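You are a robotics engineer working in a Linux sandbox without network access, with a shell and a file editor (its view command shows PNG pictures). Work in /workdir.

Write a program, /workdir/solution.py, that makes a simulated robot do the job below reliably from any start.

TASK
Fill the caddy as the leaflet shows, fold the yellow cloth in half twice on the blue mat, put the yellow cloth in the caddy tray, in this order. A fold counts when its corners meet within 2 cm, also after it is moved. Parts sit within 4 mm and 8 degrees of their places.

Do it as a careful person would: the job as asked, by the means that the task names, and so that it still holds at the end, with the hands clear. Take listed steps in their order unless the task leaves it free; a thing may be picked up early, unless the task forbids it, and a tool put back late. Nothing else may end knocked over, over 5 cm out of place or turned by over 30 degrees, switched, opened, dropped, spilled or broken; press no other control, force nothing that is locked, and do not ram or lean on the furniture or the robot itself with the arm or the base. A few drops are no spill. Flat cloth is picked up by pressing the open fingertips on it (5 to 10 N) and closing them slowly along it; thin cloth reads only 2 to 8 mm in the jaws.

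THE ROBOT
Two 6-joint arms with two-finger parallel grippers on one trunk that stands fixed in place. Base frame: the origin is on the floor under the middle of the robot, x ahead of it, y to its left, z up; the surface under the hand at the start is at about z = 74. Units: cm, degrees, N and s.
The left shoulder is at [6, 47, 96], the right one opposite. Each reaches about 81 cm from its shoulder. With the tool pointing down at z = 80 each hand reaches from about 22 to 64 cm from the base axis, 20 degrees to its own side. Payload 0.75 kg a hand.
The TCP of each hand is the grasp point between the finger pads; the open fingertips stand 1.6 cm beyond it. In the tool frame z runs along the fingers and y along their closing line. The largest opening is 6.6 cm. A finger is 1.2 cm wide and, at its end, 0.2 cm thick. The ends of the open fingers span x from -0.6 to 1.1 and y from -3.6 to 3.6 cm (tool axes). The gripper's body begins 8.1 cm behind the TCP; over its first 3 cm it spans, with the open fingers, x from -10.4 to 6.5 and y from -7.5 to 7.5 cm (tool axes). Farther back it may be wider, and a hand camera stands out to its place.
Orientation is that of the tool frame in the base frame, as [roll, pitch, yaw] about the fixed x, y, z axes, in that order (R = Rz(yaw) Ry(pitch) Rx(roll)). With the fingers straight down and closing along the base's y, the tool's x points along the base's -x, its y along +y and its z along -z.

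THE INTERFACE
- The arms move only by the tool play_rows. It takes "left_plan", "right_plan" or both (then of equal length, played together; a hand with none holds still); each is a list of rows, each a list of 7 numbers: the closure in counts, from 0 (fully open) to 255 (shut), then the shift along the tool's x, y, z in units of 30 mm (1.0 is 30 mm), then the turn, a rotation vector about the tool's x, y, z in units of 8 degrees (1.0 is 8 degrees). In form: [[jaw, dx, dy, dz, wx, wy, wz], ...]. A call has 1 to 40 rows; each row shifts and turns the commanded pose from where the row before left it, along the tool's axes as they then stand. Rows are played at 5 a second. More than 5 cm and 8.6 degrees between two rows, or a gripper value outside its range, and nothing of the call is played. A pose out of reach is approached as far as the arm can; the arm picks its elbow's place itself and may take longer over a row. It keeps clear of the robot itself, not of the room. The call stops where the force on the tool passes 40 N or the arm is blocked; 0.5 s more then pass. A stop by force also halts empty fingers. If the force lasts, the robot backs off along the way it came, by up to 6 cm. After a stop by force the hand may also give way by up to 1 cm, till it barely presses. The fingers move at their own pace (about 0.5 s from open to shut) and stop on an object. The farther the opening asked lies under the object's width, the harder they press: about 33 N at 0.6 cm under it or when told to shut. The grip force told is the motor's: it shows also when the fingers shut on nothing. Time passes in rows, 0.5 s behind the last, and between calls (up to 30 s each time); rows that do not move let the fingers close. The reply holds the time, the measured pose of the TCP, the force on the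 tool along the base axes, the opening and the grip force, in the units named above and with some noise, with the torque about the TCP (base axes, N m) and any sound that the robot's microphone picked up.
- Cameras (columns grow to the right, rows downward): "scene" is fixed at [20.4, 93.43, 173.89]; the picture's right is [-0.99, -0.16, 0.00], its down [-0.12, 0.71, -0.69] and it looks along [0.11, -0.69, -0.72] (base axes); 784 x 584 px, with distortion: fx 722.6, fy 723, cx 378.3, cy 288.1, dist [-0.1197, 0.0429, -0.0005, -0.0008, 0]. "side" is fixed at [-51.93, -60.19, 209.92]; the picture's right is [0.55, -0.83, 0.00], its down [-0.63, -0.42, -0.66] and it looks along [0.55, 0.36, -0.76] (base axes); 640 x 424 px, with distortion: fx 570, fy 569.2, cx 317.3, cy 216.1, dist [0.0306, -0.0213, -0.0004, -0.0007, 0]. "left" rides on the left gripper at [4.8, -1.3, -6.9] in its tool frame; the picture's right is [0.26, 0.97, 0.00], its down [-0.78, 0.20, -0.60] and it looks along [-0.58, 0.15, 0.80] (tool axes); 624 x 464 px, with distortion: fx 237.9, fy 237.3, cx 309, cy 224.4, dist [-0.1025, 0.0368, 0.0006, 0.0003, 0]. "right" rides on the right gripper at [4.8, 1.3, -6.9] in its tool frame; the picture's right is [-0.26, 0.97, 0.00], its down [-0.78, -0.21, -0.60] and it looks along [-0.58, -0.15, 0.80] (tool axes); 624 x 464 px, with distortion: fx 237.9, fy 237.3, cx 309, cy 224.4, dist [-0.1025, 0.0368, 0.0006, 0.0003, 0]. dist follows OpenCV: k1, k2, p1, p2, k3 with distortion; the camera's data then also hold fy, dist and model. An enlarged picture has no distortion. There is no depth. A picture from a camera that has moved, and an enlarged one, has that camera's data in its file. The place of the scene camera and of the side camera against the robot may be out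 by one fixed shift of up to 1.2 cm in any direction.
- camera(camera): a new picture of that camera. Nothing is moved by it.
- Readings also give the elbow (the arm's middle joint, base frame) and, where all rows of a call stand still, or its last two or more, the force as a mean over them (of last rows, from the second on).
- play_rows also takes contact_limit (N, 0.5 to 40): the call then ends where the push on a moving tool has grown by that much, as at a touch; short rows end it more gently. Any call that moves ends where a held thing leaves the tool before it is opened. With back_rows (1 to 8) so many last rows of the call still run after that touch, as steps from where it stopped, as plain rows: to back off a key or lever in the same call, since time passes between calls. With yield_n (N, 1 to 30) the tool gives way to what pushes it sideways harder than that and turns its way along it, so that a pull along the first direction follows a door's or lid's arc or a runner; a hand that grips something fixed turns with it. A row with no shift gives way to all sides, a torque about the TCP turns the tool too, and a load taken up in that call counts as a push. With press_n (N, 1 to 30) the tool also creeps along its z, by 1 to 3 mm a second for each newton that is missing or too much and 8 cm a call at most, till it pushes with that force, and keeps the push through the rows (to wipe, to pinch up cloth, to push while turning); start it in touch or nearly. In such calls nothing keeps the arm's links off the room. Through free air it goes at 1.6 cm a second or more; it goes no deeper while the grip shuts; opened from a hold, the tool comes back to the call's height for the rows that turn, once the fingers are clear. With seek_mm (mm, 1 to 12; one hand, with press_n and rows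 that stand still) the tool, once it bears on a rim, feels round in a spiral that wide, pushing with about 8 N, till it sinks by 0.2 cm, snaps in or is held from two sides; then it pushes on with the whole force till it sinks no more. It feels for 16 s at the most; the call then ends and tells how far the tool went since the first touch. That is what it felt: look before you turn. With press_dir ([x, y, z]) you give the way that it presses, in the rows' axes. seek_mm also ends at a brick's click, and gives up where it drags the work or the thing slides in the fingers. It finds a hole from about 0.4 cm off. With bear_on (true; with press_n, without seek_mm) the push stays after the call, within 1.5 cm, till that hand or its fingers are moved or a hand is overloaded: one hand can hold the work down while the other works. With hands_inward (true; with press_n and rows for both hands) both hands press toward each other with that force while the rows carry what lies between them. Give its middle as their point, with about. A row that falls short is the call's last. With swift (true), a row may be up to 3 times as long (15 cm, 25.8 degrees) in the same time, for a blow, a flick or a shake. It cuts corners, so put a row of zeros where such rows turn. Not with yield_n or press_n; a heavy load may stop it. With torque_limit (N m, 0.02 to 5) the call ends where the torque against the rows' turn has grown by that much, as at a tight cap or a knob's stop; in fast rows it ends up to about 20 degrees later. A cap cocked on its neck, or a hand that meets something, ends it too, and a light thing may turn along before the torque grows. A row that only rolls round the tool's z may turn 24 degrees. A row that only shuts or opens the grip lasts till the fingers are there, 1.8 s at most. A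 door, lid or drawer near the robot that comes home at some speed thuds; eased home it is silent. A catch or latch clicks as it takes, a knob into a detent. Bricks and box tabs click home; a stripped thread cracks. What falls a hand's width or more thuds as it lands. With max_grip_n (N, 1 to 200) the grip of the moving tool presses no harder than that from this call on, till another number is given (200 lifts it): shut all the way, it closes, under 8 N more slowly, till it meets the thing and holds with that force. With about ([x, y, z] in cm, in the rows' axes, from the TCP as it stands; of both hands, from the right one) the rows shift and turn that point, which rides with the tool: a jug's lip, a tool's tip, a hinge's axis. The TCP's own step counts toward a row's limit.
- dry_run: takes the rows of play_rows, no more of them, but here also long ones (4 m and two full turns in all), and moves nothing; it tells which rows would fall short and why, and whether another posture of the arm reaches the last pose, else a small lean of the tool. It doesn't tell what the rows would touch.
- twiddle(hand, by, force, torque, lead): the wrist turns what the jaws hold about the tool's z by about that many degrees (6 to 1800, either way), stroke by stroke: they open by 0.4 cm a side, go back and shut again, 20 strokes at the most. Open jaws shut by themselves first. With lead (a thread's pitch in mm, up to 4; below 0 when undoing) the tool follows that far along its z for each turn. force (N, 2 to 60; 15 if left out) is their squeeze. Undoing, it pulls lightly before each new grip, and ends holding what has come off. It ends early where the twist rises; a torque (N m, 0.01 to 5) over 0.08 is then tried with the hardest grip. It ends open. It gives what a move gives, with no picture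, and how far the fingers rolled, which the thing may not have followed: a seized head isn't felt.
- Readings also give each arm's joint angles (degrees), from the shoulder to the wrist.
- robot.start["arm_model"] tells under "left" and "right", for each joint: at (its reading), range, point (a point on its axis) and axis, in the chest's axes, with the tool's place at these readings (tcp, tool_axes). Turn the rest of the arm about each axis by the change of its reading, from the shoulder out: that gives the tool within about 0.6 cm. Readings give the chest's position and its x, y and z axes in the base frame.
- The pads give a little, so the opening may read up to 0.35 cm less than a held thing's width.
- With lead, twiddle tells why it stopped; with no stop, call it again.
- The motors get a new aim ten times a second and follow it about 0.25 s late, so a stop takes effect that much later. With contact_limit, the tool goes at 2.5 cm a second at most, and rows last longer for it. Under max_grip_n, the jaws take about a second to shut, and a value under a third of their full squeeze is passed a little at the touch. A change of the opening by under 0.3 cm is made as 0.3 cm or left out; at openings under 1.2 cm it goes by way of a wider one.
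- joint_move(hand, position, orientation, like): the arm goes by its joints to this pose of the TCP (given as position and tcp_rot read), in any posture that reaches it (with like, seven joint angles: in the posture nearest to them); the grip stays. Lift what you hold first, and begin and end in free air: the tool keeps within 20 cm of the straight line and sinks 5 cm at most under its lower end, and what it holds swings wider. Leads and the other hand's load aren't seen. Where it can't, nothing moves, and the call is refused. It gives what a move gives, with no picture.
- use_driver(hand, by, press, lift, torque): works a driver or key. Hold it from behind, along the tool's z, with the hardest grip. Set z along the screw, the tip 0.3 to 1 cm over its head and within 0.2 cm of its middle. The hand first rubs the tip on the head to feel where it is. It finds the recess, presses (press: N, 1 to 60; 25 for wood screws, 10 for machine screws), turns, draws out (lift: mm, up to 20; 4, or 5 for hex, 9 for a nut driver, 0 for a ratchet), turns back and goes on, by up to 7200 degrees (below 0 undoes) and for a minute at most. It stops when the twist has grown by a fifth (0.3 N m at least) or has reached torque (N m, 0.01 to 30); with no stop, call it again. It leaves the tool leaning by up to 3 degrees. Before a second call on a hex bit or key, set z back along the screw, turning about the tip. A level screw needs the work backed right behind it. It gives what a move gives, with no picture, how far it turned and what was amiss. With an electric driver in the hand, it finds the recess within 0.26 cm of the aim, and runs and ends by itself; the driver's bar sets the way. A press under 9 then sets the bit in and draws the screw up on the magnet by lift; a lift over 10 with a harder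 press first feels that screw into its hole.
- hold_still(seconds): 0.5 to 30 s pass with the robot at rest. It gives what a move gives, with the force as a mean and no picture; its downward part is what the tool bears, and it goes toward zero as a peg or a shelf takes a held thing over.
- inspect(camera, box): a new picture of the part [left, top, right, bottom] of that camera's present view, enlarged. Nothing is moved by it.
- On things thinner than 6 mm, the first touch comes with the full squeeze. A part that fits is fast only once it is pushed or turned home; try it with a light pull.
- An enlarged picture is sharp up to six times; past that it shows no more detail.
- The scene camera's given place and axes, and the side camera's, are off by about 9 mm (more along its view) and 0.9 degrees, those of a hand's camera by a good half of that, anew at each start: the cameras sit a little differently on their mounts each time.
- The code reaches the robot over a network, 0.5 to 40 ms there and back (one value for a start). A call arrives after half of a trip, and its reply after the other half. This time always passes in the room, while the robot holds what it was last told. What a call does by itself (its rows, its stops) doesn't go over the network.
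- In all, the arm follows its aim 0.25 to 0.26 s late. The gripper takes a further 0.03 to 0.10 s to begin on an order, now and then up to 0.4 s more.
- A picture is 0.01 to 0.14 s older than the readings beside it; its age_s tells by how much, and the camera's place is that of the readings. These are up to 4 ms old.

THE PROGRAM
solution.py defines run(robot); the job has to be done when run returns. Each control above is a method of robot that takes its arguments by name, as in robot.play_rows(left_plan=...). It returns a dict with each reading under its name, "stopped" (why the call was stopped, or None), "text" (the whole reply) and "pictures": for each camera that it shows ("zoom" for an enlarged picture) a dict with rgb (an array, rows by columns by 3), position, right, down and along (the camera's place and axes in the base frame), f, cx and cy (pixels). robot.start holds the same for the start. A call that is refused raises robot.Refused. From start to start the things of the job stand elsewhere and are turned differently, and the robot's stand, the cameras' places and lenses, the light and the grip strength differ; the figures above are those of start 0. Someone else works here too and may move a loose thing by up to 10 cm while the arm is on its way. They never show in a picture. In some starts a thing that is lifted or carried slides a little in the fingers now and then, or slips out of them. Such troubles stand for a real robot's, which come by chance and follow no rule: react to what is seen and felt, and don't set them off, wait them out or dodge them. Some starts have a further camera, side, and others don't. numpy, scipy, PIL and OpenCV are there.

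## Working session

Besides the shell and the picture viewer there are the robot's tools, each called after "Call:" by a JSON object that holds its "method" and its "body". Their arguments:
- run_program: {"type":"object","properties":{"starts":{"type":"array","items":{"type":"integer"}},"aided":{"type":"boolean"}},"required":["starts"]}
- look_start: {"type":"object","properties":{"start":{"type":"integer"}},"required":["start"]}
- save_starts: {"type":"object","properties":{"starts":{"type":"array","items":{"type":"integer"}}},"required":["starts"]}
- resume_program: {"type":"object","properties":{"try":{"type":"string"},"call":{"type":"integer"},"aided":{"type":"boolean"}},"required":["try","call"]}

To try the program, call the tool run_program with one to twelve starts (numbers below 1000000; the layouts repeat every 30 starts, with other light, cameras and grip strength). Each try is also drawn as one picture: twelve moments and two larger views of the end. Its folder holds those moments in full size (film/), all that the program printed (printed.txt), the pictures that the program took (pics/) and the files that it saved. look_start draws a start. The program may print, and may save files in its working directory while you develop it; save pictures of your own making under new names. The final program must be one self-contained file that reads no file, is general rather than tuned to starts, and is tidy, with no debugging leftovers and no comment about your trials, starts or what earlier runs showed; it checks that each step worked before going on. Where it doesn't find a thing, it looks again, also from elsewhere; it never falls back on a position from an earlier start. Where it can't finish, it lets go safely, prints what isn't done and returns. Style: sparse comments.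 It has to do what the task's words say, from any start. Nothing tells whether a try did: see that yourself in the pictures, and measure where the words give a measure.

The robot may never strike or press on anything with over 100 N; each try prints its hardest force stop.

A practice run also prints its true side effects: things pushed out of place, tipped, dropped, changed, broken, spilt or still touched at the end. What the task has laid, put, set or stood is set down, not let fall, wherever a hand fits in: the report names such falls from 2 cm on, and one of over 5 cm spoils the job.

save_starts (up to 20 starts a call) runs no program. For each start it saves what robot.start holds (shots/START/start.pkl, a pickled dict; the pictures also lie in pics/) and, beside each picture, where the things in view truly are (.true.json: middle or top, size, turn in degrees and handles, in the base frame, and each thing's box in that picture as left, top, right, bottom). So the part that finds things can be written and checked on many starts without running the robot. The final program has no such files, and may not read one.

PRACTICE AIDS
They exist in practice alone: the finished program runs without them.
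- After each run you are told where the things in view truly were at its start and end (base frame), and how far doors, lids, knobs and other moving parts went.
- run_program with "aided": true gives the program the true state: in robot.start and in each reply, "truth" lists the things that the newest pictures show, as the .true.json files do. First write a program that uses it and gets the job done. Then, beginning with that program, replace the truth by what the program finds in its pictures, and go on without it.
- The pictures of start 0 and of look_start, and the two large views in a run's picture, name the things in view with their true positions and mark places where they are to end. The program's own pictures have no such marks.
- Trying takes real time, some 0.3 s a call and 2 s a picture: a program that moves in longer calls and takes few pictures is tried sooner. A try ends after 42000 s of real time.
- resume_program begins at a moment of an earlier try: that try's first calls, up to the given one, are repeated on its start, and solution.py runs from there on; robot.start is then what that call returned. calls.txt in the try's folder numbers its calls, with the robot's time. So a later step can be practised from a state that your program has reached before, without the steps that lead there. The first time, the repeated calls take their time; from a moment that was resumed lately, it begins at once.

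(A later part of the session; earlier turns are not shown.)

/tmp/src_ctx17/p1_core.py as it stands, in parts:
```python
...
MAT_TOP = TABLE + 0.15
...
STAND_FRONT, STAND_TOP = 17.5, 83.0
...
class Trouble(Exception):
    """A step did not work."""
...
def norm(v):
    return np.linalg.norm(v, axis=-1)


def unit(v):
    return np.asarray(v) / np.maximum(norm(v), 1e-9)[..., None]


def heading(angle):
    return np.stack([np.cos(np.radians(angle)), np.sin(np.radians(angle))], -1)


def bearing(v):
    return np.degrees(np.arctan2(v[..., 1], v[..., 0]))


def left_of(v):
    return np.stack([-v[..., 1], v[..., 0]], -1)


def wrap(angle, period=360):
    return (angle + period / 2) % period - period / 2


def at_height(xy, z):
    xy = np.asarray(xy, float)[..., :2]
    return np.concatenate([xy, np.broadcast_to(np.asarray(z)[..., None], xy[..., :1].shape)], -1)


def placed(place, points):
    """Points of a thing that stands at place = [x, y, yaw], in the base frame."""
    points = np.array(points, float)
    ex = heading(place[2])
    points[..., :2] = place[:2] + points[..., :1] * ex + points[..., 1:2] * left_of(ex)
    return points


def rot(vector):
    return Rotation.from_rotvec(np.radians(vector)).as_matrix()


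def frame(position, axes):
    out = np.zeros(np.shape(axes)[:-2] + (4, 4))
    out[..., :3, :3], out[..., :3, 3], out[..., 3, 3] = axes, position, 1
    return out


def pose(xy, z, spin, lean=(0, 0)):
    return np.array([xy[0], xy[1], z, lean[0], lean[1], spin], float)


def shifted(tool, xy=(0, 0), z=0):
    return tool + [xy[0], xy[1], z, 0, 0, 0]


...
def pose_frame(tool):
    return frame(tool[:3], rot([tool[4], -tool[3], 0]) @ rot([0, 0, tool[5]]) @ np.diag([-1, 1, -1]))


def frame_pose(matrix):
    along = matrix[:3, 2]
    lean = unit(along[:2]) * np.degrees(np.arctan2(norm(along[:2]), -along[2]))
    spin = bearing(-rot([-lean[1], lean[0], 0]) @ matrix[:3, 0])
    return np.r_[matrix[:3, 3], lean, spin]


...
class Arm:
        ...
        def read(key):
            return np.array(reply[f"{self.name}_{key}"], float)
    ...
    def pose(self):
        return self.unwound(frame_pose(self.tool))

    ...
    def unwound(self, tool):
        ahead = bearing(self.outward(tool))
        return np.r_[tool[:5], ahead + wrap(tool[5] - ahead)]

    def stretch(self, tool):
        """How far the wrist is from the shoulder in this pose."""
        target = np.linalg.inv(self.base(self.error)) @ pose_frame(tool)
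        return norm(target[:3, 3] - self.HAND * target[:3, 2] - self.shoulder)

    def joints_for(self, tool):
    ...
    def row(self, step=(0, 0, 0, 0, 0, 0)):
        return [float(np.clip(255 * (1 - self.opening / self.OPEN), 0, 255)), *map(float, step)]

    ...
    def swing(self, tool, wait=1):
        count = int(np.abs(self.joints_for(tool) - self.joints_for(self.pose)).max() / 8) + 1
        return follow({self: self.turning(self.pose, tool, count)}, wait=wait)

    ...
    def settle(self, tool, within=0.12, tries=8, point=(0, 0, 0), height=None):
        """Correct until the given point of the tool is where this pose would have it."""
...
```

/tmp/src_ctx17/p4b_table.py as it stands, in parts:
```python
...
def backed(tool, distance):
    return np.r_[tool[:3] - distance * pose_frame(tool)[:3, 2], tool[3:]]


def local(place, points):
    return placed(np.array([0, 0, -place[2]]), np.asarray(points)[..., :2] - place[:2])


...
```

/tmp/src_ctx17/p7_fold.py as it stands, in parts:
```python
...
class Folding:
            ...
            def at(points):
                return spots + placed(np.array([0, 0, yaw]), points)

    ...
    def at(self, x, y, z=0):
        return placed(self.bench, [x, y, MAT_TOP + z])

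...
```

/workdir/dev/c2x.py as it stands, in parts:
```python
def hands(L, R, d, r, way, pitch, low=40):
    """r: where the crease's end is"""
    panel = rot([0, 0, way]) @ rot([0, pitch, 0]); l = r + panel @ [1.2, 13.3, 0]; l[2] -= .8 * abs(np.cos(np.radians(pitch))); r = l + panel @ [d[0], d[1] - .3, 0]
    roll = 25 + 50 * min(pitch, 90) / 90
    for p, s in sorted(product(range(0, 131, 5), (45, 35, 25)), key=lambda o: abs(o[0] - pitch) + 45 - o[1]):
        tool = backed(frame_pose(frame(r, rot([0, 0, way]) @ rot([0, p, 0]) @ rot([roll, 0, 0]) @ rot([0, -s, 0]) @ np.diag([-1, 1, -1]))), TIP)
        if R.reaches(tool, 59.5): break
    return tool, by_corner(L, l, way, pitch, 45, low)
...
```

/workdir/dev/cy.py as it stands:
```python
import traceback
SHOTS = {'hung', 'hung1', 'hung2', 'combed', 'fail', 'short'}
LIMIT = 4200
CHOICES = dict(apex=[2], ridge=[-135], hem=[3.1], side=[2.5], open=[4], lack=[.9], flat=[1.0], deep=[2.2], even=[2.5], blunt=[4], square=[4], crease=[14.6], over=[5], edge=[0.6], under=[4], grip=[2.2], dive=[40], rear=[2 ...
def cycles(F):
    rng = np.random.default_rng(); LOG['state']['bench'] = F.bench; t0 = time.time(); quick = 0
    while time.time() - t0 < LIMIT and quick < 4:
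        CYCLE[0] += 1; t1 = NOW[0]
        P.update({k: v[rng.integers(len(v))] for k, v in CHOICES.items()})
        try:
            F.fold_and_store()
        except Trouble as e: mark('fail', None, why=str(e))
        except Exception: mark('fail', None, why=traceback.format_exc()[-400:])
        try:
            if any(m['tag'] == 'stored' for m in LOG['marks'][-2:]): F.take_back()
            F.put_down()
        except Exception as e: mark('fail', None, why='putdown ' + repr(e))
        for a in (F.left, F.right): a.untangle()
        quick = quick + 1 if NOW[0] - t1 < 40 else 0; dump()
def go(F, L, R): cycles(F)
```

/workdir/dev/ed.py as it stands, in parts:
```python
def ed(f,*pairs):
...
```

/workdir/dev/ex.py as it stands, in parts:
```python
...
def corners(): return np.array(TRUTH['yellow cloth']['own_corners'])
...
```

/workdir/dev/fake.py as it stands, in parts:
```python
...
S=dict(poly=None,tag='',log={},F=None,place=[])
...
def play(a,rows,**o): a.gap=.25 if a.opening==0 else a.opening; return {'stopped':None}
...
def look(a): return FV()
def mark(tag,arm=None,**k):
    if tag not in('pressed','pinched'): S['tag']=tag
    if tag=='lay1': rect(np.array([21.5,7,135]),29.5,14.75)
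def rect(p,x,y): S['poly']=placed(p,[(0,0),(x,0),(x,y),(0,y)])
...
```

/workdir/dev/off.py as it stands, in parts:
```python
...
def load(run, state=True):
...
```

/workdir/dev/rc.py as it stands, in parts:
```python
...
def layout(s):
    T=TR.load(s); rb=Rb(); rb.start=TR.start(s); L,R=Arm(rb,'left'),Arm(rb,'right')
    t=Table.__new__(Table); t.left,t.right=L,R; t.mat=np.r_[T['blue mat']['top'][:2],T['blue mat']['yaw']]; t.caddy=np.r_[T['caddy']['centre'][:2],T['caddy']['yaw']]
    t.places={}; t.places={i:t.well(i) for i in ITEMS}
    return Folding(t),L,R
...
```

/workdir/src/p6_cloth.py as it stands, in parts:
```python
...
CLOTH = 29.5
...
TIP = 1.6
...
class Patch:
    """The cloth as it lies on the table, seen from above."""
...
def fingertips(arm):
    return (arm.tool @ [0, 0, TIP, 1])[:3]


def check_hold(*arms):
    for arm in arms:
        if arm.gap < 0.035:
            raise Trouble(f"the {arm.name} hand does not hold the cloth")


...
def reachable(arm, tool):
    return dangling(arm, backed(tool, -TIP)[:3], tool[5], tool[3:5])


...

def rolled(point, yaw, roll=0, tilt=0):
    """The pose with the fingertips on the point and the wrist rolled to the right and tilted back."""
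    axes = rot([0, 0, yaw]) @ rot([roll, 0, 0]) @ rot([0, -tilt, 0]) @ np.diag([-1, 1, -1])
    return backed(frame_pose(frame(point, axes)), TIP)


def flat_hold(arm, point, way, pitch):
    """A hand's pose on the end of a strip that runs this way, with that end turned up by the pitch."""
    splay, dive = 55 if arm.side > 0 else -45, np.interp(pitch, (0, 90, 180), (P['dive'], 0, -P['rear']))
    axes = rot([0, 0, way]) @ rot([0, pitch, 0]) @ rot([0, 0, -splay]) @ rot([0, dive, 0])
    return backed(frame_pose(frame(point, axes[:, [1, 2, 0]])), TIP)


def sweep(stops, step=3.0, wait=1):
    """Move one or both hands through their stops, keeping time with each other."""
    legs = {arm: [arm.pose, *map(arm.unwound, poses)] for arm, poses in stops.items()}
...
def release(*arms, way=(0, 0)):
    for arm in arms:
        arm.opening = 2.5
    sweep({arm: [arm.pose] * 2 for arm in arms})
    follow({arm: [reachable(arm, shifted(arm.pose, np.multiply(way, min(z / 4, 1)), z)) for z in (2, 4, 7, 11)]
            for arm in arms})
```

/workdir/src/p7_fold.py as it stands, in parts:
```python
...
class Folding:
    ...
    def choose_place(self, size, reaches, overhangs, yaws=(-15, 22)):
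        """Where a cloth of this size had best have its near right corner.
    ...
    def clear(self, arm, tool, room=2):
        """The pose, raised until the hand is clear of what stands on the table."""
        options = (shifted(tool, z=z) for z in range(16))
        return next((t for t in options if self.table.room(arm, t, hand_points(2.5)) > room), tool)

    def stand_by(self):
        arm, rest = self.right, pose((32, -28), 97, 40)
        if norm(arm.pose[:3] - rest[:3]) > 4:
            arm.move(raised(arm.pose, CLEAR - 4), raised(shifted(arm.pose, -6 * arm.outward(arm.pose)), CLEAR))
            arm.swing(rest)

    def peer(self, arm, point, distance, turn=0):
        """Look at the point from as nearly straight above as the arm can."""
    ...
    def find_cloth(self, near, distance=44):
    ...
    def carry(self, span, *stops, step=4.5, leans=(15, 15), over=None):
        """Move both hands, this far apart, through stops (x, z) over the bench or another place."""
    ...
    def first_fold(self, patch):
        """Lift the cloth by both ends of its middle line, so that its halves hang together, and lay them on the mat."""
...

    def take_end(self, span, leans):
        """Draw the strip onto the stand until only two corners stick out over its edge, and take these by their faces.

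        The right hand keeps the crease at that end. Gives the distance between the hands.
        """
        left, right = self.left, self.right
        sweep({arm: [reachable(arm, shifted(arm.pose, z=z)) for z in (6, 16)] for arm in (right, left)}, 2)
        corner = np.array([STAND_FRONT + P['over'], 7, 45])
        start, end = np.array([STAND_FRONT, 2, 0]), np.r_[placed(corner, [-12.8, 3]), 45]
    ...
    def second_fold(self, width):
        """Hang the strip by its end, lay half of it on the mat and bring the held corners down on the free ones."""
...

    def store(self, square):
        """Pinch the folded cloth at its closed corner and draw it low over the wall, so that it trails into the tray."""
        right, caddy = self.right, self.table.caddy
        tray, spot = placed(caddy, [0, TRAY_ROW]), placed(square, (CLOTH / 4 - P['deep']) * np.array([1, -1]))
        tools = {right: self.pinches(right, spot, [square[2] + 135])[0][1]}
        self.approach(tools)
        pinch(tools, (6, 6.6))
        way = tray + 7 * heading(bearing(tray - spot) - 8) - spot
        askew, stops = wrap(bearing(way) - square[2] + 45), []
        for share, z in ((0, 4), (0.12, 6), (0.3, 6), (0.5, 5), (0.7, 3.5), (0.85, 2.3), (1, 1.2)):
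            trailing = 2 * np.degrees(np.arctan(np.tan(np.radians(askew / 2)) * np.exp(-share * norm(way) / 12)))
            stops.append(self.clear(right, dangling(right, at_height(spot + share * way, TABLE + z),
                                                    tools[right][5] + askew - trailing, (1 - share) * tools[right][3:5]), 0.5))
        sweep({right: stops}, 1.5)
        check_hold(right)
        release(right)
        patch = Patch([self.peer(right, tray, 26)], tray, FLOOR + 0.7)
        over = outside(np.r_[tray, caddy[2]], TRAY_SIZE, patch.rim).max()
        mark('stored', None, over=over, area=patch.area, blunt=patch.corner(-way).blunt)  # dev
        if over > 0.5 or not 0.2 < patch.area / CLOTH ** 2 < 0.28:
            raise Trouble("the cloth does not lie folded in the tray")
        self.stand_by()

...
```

```bash
cd /workdir && cat dev/rc.py | head -30; cat > /tmp/k.py <<'E'
import sys
n=int(sys.argv[1]); sys.argv=['x','1','2']
src=open('/workdir/dev/fake.py').read().split("if __name__=='__main__':")[0]
exec(src)
np.set_printoptions(precision=0,suppress=True,linewidth=200)
sw=sweep
def sweep(stops,step=3.0,wait=1):
    if S['tag'] in TAGS:
        for i in range(len(next(iter(stops.values())))):
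            print(S['tag'],*['%s %s j%s s%.0f |'%(a.name[0],a.unwound(p[i]).round().astype(int),a.joints_for(p[i])[3:].round().astype(int),a.stretch(p[i])) for a,p in stops.items()])
    sw(stops,step,wait)
TAGS='lay1 strip under before shut up hung2 laid over down'.split()
S.update(log={},place=[],tag='flip',err=np.zeros(3)); F,L,R=layout(n); S['F']=F
p=F.find_cloth(F.at(11,14)[:2]); S['tag']='f1'
try: F.second_fold(F.take_end(*F.first_fold(p)))
except Trouble as e: print(e)
E
python3 /tmp/k.py 25
```

```text
exec(open('/workdir/dev/off.py').read())
exec(open('/workdir/dev/cy.py').read()); P={k:v[0] for k,v in CHOICES.items()}
def mark(*a,**k): pass
def layout(s):
    T=TR.load(s); rb=Rb(); rb.start=TR.start(s); L,R=Arm(rb,'left'),Arm(rb,'right')
    t=Table.__new__(Table); t.left,t.right=L,R; t.mat=np.r_[T['blue mat']['top'][:2],T['blue mat']['yaw']]; t.caddy=np.r_[T['caddy']['centre'][:2],T['caddy']['yaw']]
    t.places={}; t.places={i:t.well(i) for i in ITEMS}
    return Folding(t),L,R
def tilt(f):
    try: return '%2.0f'%norm(list(f().values())[0][3:5])
    except Trouble: return 'XX'
if __name__=='__main__':
  for s in range(30):
    F,L,R=layout(s); at=lambda x,y:F.at(x,y)[:2]; o=''
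    for d in ((0,0),(3,0),(-3,0),(0,3)):
        o+=' '+tilt(lambda:F.both_reaching(*[([p+d[0]*F.ahead+d[1]*F.across,p],bearing(a.outward(p))-a.side*np.arange(0,61,10)) for a,p in ((R,at(2.7,2.7)),(L,at(26.8,26.8)))]))
    o+=' f1 '+tilt(lambda:F.both_reaching(([at(14.75,3)],[F.yaw+90]),([at(14.75,26.5)],[F.yaw-90])))
    o+=' p '+tilt(lambda:{0:F.reaching(L,[at(14.75,5.5)],[F.yaw-90],20)})+str(next(((sh,t) for sh in range(12) for t in range(40,61,5) if R.reaches(tilted(F.at(14.75,2.8-sh,4),F.yaw+90,t),59)),None))
    t=rolled(F.at(7.5,14.75),F.yaw); o+=' f2 %.0f'%L.stretch(t)
    try: o+=' lay %s'%np.round(local(F.bench,F.choose_lay(F.yaw)))
    except Trouble: o+=' lay XX'
    print(s,F.bench.round(),'off %.1f'%outside(F.table.mat,MAT_SIZE,np.array([at(x,y) for x in (0,CLOTH) for y in (0,CLOTH)])).max(),o)
lay1 r [47  8 83  6 43 81] j[ 38  40 -57] s57 | l [ 51  33  83  -3  -8 -99] j[-10  61  90] s48 |
lay1 r [47  8 93  6 43 81] j[ 30  51 -46] s58 | l [ 51  33  93  -3  -8 -99] j[-9 77 87] s50 |
lay1 r [27  1 95  0 44 90] j[ 45  31 -64] s42 | l [ 27  26  96  -1  -8 -90] j[-7 64 52] s34 |
lay1 r [18  1 92  0 44 90] j[ 51  17 -64] s37 | l [ 18  26  92   0  -8 -90] j[-6 55 35] s27 |
lay1 r [ 16   0  90  -9  43 101] j[ 64  25 -86] s37 | l [ 11  25  91   2  -8 -79] j[-1 51  3] s25 |
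lay1 r [ 15   0  89 -17  41 112] j[ 66  33 -98] s38 | l [  5  23  89   3  -7 -68] j[  6  48 -31] s25 |
lay1 r [ 14   0  88 -25  36 124] j[  64   41 -106] s39 | l [  0  20  88   5  -7 -56] j[ 10  47 -59] s28 |
lay1 r [ 12  -1  86 -32  31 135] j[  61   49 -112] s40 | l [ -6  17  87   7  -5 -45] j[ 11  49 -78] s33 |
lay1 l [ -6  17  87   7  -5 -45] j[ 11  49 -78] s33 |
lay1 l [ -6  17  87   7  -5 -45] j[ 11  49 -78] s33 |
lay1 l [ -6  17  98   7  -4 -45] j[  9  72 -74] s38 |
lay1 l [ 10  14 109  -1  10 -84] j[  0 106   0] s49 |
strip l [ 24   9  93 -65 -11 -80] j[-50 105  43] s50 |
strip l [ 23   8  83 -65 -11 -80] j[-49  97  51] s50 |
strip l [ 19   7  83 -65 -11 -80] j[-53  92  52] s48 |
under l [ 19   7  87 -65 -11 -80] j[-53  95  48] s48 |
shut r [ 13  -4  90 -30  45 239] j[ 79  47 122] s34 | l [ 13   7  90 -24 -53 -52] j[-98  44  75] s28 |
shut r [ 12  -4 101 -10  44 260] j[ 39  34 147] s36 | l [ 12   7 101  -7 -54 -77] j[-63  24  56] s30 |
shut r [ 15  -4 113   0  44 -90] j[ 15  50 158] s44 | l [ 15   7 113   0 -54 -90] j[-27  38  33] s38 |
shut r [ 27  -4 113   0  44 -90] j[ 29  58 137] s48 | l [ 27   7 113   0 -54 -90] j[-44  50  59] s43 |
up r [ 27  -4 107   0  44 -90] j[ 33  49 130] s44 | l [ 27   7 107   0 -54 -90] j[-52  43  71] s39 |
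up r [ 18  -4 104   0  44 -90] j[ 26  36 142] s39 | l [ 18   7 104   0 -54 -90] j[-51  28  63] s33 |
up r [  9  -4 102   0  50 -90] j[ 14  18 163] s34 | l [  9   7 102   0 -54 -90] j[-27  13  30] s30 |
up r [  2  -4  97   0  44 270] j[ -19   17 -156] s33 | l [  2   7  97   1 -48 -90] j[ 38  12 -44] s29 |
up r [ -1  -4  91   1  41 270] j[ -46   14 -124] s33 | l [ -1   7  91   0 -54 -90] j[ 133   20 -145] s26 |
up r [  2  -4  97   0  44 270] j[ -19   17 -156] s33 | l [  2   7  97   1 -48 -90] j[ 38  12 -44] s29 |
up r [  9  -4 102   0  50 -90] j[ 14  18 163] s34 | l [  9   7 102   0 -54 -90] j[-27  13  30] s30 |
up r [ 18  -4 104   0  44 -90] j[ 26  36 142] s39 | l [ 18   7 104   0 -54 -90] j[-51  28  63] s33 |
up r [ 27  -4 107   0  44 -90] j[ 33  49 130] s44 | l [ 27   7 107   0 -54 -90] j[-52  43  71] s39 |
up r [ 32  20 106  35  46 228] j[ -25   45 -146] s59 | l [  40   28  106  -38  -40 -132] j[-47 112 118] s51 |
the right hand cannot hold the cloth there
```

```bash
cd /workdir && cp -r src /tmp/src_ctx18 && cat dev/ed.py
cat > /tmp/e.py <<'E'
exec(open('/workdir/dev/ed.py').read())
ed('src/p6_cloth.py', ('def rolled(point', 'def sweep(stops'), '''def flat_hold(arm, point, way, pitch):
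    """A hand's pose on the end of a strip that runs this way, with that end turned up by the pitch."""
    dive = np.interp(pitch, (0, 90, 180), (P['dive'], P['mid'], P['rear']))
    axes = rot([0, 0, way]) @ rot([0, pitch, 0]) @ rot([0, 0, -P['splay'] * arm.side])
    axes = rot(dive * at_height(left_of(unit(axes[:2, 0])), 0)) @ axes
    return backed(frame_pose(frame(point, axes[:, [1, 2, 0]] * [arm.side, arm.side, 1])), TIP)


''')
E
python3 /tmp/e.py; grep -n "def flat_hold" -A 12 src/p6_cloth.py; cat > /tmp/m.py <<'E'
exec(open('/workdir/dev/rc.py').read().split("if __name__")[0])
for s in range(30):
    T=TR.load(s); m=np.r_[T['blue mat']['top'][:2],T['blue mat']['yaw']]; c=placed(m,[20,-18.5]); print(s,m.round().astype(int),c.round().astype(int),round(norm(c-[6,-47])),end=' | ')
E
python3 /tmp/m.py
```

```text
def ed(f,*pairs):
    f='/workdir/'+f; s=open(f).read()
    for a,b in zip(pairs[::2],pairs[1::2]):
        if isinstance(a,tuple):
            i=s.index(a[0]); j=s.index(a[1],i) if a[1] else len(s); s=s[:i]+b+s[j:]
        else:
            assert s.count(a)==1,(s.count(a),a); s=s.replace(a,b)
    open(f,'w').write(s)
155:def flat_hold(arm, point, way, pitch):
156-    """A hand's pose on the end of a strip that runs this way, with that end turned up by the pitch."""
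157-    dive = np.interp(pitch, (0, 90, 180), (P['dive'], P['mid'], P['rear']))
158-    axes = rot([0, 0, way]) @ rot([0, pitch, 0]) @ rot([0, 0, -P['splay'] * arm.side])
159-    axes = rot(dive * at_height(left_of(unit(axes[:2, 0])), 0)) @ axes
160-    return backed(frame_pose(frame(point, axes[:, [1, 2, 0]] * [arm.side, arm.side, 1])), TIP)
161-
162-
163-def sweep(stops, step=3.0, wait=1):
164-    """Move one or both hands through their stops, keeping time with each other."""
165-    legs = {arm: [arm.pose, *map(arm.unwound, poses)] for arm, poses in stops.items()}
166-    counts = row_count(np.diff(list(legs.values()), axis=1), step).max(0)
167-    paths = {arm: sum(map(arm.leg, poses, poses[1:], counts), []) for arm, poses in legs.items()}
0 [  50   18 -100] [29  1] 53 | 1 [ 48  18 -76] [35 -6] 50 | 2 [ 42  21 -94] [22  3] 52 | 3 [ 48  20 -87] [31 -1] 52 | 4 [ 41  38 -82] [25 15] 65 | 5 [ 49  17 -78] [35 -6] 50 | 6 [ 39  30 -76] [26  6] 57 | 7 [ 43  18 -77] [29 -6] 47 | 8 [  46   36 -100] [25 20] 70 | 9 [ 46  23 -98] [25  6] 56 | 10 [ 48  34 -94] [28 16] 67 | 11 [ 56  25 -95] [36  7] 61 | 12 [ 49  23 -77] [35  0] 55 | 13 [ 41  15 -80] [26 -8] 43 | 14 [ 38  21 -79] [24 -2] 49 | 15 [ 42  21 -85] [25  0] 50 | 16 [ 51  19 -97] [30  1] 54 | 17 [ 43  24 -82] [27  2] 53 | 18 [ 43  25 -85] [26  3] 54 | 19 [ 49  20 -77] [36 -4] 52 | 20 [ 46   4 -86] [ 29 -18] 37 | 21 [ 42  31 -87] [25 10] 60 | 22 [  50   21 -102] [28  6] 57 | 23 [ 40  13 -80] [ 25 -10] 41 | 24 [ 40  25 -89] [22  4] 54 | 25 [ 50  24 -98] [29  6] 58 | 26 [  52   20 -103] [29  5] 57 | 27 [ 40  26 -82] [24  4] 54 | 28 [  59   29 -101] [37 13] 68 | 29 [ 35  23 -77] [22  0] 49 | 
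```

```bash
cd /workdir && cat > /tmp/e.py <<'E'
exec(open('/workdir/dev/ed.py').read())
ed('src/p6_cloth.py', ('    dive = np.interp', 'def sweep(stops'), '''    dive = np.interp(pitch, (0, 90, 180), (P['dive'], 0, -P['rear']))
    axes = rot([0, 0, way]) @ rot([0, pitch, 0]) @ rot([0, 0, -P['splay'] * arm.side]) @ rot([0, dive, 0])
    return backed(frame_pose(frame(point, axes[:, [1, 2, 0]] * [arm.side, arm.side, 1])), TIP)


''')
ed('src/p7_fold.py', ('    def take_end', '    def store'), '''    def overhang(self, span, leans):
        """Draw the strip onto the robot's stand until its right end sticks out. Gives its outline."""
        left, right = self.left, self.right
        sweep({arm: [reachable(arm, shifted(arm.pose, z=z)) for z in (6, 16)] for arm in (right, left)}, 2)
        self.carry(span, (9, 20), (0, 16.5), leans=leans, over=np.array([STAND_FRONT, 8, 0]))
        turns = np.array([(-2.5, 7, 15, 6), (-4, 5, 30, 4.5), (-4, 2, 45, 3.5), (-3, -1, 60, 3), (-1.3, -3.5, 75, 2.7), (P['over'] - 2.7, -6, 90, 2)])
        self.carry(span, *[(0, STAND_TOP - MAT_TOP + z) for z in turns[:, 3]], step=2.5, leans=leans,
                   over=turns[:, :3] + [STAND_FRONT, 0, 0])
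        check_hold(left, right)
        release(left, right)
        self.stand_by()
        near = np.array([STAND_FRONT - 9, 1])
        outline = Patch([self.peer(left, near, 42)], near, STAND_TOP + 0.4, ["dark"]).outline(0)
        mark('strip', None, sides=outline.sides, lack=norm(outline.tips - outline.corners), corners=outline.corners[1:3].ravel())  # dev
        return outline

    def take_end(self, outline):
        """Take both corners that stick out over the stand by their faces. Gives the distance between the hands."""
        tools = {}
        for arm, corner in zip((self.right, self.left), outline.corners[1:3]):
            arm.opening = 4
            tool = flat_hold(arm, [STAND_FRONT + P['edge'], corner[1] - P['grip'] * arm.side, STAND_TOP + 0.4], 0, 180)
            tool[:3] -= arm.side * arm.opening / 2 * pose_frame(tool)[:3, 1]
            tools[arm] = tool
            arm.swing(shifted(tool, (6, 6 * arm.side), 8))
        sweep({arm: [shifted(tool, (4, arm.side), -P['under']), shifted(tool, z=-P['under'])] for arm, tool in tools.items()}, 2)
        for arm, tool in tools.items():
            arm.settle(shifted(tool, z=-P['under']), 0.2, 3, height=0.4)
        mark('under', self.left)  # dev
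        sweep({arm: [tool] for arm, tool in tools.items()}, 1)
        mark('before', self.left)  # dev
        for arm in tools:
            step, rows = (0, arm.side * arm.opening / 48, 0, 0, 0, 0), []
            for arm.opening in np.linspace(arm.opening, 0, 9)[1:]:
                rows.append(arm.row(step))
            arm.play(rows + [arm.row()] * 2)
        mark('shut', self.left, gap=[10 * arm.gap for arm in tools])  # dev
        check_hold(*tools)
        return norm(fingertips(self.left) - fingertips(self.right))

    def carry_end(self, place, width, stops, step=2.5):
        """Move the strip's end through stops (x, z, pitch) along its open edge."""
        paths = {self.right: [], self.left: []}
        for x, z, pitch in stops:
            point = placed(place, [x, 0.2 - P['grip'] - width, MAT_TOP + z])
            for arm, path in paths.items():
                path.append(self.clear(arm, reachable(arm, flat_hold(arm, point, place[2], pitch)), 0.5))
                point = backed(shifted(path[-1], (width - 0.2) * heading(place[2] + 90)), -TIP)[:3]
        sweep(paths, step)
        check_hold(*paths)

    def second_fold(self, width):
        """Hang the strip by its end, lay half of it on the mat and bring the held corners down on the free ones."""
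        left, right, hang = self.left, self.right, CLOTH - 2.3
        edge = np.array([STAND_FRONT, 8, 0])
        self.carry_end(edge, width, [(0, 12, 170), (0, 19, 145), (8, 21, 135), (14, 24, 125), (14, 33, 100)], 3)
        mark('up', left)  # dev
        square = self.choose_place((CLOTH / 2,) * 2, [(right, (15, 2), 75), (right, (2, 2), 72)], [(-8, 0), (-8, 15)], (-33, 10))
        place = np.r_[placed(square, [0, CLOTH / 2]), square[2]]
        self.goal = square  # dev
        self.carry_end(place, width, [(-3, hang + 4, 90)])
        mark('hung2', None)  # dev
        self.carry_end(place, width, [(-2, hang + 2, 90), (4, hang - 2, 100), (11, hang - 8, 105), (15, 15, 100), (12, 13.5, 70)])
        corner = Patch([look(left)], place).corner(heading(place[2] + 135), place[:2], 8)
        turn = wrap(bearing(corner.inward) + 45 - place[2])
        mark('laid', None, corner=corner.point, off=local(place, corner.point), blunt=corner.blunt, turn=turn)  # dev
        if corner.blunt > P['blunt']:
            raise Trouble("the strip's free end does not lie flat")
        target = np.r_[corner.point, place[2] + 0.7 * np.clip(turn, -20, 20)]
        self.carry_end(target, width, [(8, 11, 50), (4.5, 7.5, 30)], 2)
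        mark('over', left)  # dev
        self.carry_end(target, width, [(P['short'], 4, 10), (P['short'], 1.5, 0)], 2)
        mark('down', left)  # dev
        left.opening = right.opening = 1.5
        sweep({arm: [arm.pose] * 2 for arm in (left, right)})
        sweep({arm: [shifted(arm.pose, -2.5 * unit(arm.pose[3:5]), z) for z in (1, 9)] for arm in (left, right)}, 1.5)
        self.stand_by()
        near = placed(target, [7, -7])
        outline = Patch([self.peer(left, near, 26)], near, MAT_TOP + 0.5).outline(target[2])
        mark('square', None, sides=outline.sides, lack=norm(outline.tips - outline.corners), yaw=outline.yaw, target=target)  # dev
        if np.abs(outline.sides - CLOTH / 2).max() > P['square']:
            raise Trouble("the second fold is not even")
        return np.r_[outline.corners.mean(0), outline.yaw]

''')
ed('dev/cy.py','over=[5], edge=[0.6], under=[4], grip=[2.2], dive=[40], rear=[24]','over=[3], splay=[58], edge=[0.8], under=[2.5], grip=[2.4], dive=[40], rear=[28]')
ed('dev/fake.py','rect(np.array([21.5,7,135]),29.5,14.75)','rect(np.array([-9,-6,0]),29.5,14.75)','F.take_end(*F.first_fold(p))','F.take_end(F.overhang(*F.first_fold(p)))')
E
python3 /tmp/e.py; sed -i 's/F.take_end(\*F.first_fold(p))/F.take_end(F.overhang(*F.first_fold(p)))/' /tmp/k.py; python3 /tmp/k.py 25 | tail -n +9; python3 dev/fake.py 25 4 20 28 8 29
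```

```text
lay1 r [ 17  -4  87 -44  11 165] j[  43   79 -124] s47 | l [ -7   3  87   9  -1 -15] j[ 10  67 -99] s48 |
lay1 r [ 19  -6  86 -45  -1 180] j[  36   89 -134] s50 | l [-6 -6 87  9  1  0] j[   9   83 -107] s56 |
lay1 l [-6 -6 87  9  1  0] j[   9   83 -107] s56 | r [ 19  -6  86 -45  -1 180] j[  36   89 -134] s50 |
lay1 l [-6 -6 87  9  1  0] j[   9   83 -107] s56 | r [ 19  -6  86 -45  -1 180] j[  36   89 -134] s50 |
lay1 l [-6 -6 98  8 -4  0] j[   9   92 -106] s58 |
lay1 l [  8   6 109   0   5 -87] j[  0 106   0] s54 |
strip r [ 23  -5  83 -33  53  32] j[ 85  59 -52] s38 | l [ 23   8  83 -33 -53 -32] j[-84  60  55] s36 |
strip r [ 19  -4  83 -33  53  32] j[ 92  56 -55] s36 | l [ 19   7  83 -33 -53 -32] j[-91  58  58] s34 |
under r [ 19  -4  86 -33  53  32] j[ 89  56 -51] s36 | l [ 19   7  86 -33 -53 -32] j[-88  58  54] s34 |
shut r [ 18  -4  87 -28  52  37] j[ 91  51 -56] s35 | l [ 18   7  87 -28 -52 -37] j[-90  52  60] s32 |
shut r [ 18  -4  94 -17  54  52] j[ 87  40 -62] s33 | l [ 18   7  94 -17 -54 -52] j[-86  42  65] s31 |
shut r [ 26  -4  96 -14  55  58] j[ 76  45 -64] s38 | l [ 26   7  96 -14 -55 -58] j[-76  47  67] s35 |
shut r [ 32  -4  99 -10  56  65] j[ 69  49 -64] s42 | l [ 32   7  99 -10 -56 -65] j[-69  52  68] s40 |
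shut r [ 32  -4 108  -3  57  83] j[ 57  48 -67] s44 | l [ 32   7 108  -3 -57 -83] j[-59  51  70] s42 |
up r [ 29  11 106   9  56  81] j[ 31  30 -37] s51 | l [ 31  22 106 -10 -57 -99] j[-60  75 102] s36 |
hung2 r [ 30  11 104   9  56  81] j[ 36  28 -43] s51 | l [ 32  22 104 -10 -57 -99] j[-61  73 105] s36 |
hung2 r [ 36  10 100   6  57  74] j[ 50  32 -52] s52 | l [ 38  21 100 -12 -56 -92] j[-61  74 102] s40 |
hung2 r [43  9 94  5 57 70] j[ 58  37 -59] s54 | l [ 45  20  94 -14 -56 -88] j[-61  74 101] s45 |
hung2 r [47  9 90  6 57 74] j[ 60  38 -67] s56 | l [ 49  19  90 -12 -56 -92] j[-62  73 107] s48 |
hung2 r [44  9 89 11 55 97] j[ 64  28 -97] s53 | l [  46   20   89   -7  -56 -115] j[-66  65 140] s44 |
laid r [ 40  10  86  15  51 111] j[  66   17 -113] s51 | l [  42   20   86   -4  -54 -130] j[-71  56 165] s39 |
laid r [ 36  11  83  17  41 124] j[ 18  15 -78] s51 | l [  38   21   83    5  -52 -143] j[ -89   46 -159] s32 |
over r [ 34  11  79  25  34 134] j[-34  16 -38] s51 | l [  36   21   79   13  -47 -153] j[-110   39 -127] s29 |
over r [ 34  11  78  33  36 138] j[-80  16   3] s50 | l [  36   21   78   18  -46 -158] j[-127   39 -106] s28 |
down l [  36   21   78   18  -46 -158] j[-127   39 -106] s28 | r [ 34  11  78  33  36 138] j[-80  16   3] s50 |
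down l [  36   21   78   18  -46 -158] j[-127   39 -106] s28 | r [ 34  11  78  33  36 138] j[-80  16   3] s50 |
down l [  35   23   79   18  -46 -158] j[-123   40 -106] s26 | r [ 32   9  79  33  36 138] j[-90  16  14] s48 |
down l [  35   23   87   18  -46 -158] j[-100   33 -134] s25 | r [ 32   9  87  33  36 138] j[-61  19 -16] s48 |
down l [  35   23   93   18  -46 -158] j[ -78   34 -161] s27 |
down l [ 40  14  93  -7   7 -44] j[ 0 90  0] s53 |
25 31,8,-9/-2 31,8,-9/-2 strip:Rroom-0.4 strip:Lroom-0.4 under:Rroom-0.4 under:Lroom-0.4 laid:Llim-2.9 laid:Ljump-288.0 down:Llim-3.6 down:Ljump-284.6 
4 27,17,-3/3 26,17,-3/1 strip:Rroom-0.4 strip:Lroom-0.4 under:Rroom-0.4 under:Lroom-0.4 laid:Llim-5.4 laid:Ljump-284.4 down:Llim-6.6 down:Ljump-294.9 down:Rroom-0.2 !square the right hand does not reach the cloth
20 30,-9,3/-2 30,-12,-6/-2 strip:Rroom-0.4 strip:Lroom-0.4 under:Rroom-0.4 under:Lroom-0.4 laid:Rlim-0.9 laid:Rjump-284.3 over:Rlim-6.4 over:Rjump-283.1 over:Llim-2.2 over:Ljump-285.8 
28 37,12,-12/1 38,13,-18/1 strip:Rroom-0.4 strip:Lroom-0.4 under:Rroom-0.4 under:Lroom-0.4 laid:Llim-2.2 laid:Ljump-286.3 down:Llim-5.9 down:Ljump-288.7 !square the right hand does not reach the cloth
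8 28,16,-3/3 27,18,-6/1 strip:Rroom-0.4 strip:Lroom-0.4 under:Rroom-0.4 under:Lroom-0.4 laid:Llim-4.1 laid:Ljump-285.4 down:Llim-5.3 down:Ljump-289.2 !square the right hand does not reach the cloth
29 29,6,3/6 24,11,-24/-2 strip:Rroom-0.4 strip:Lroom-0.4 under:Rroom-0.4 under:Lroom-0.4 laid:Llim-2.4 laid:Ljump-288.1 down:Llim-6.7 down:Ljump-287.9 
```

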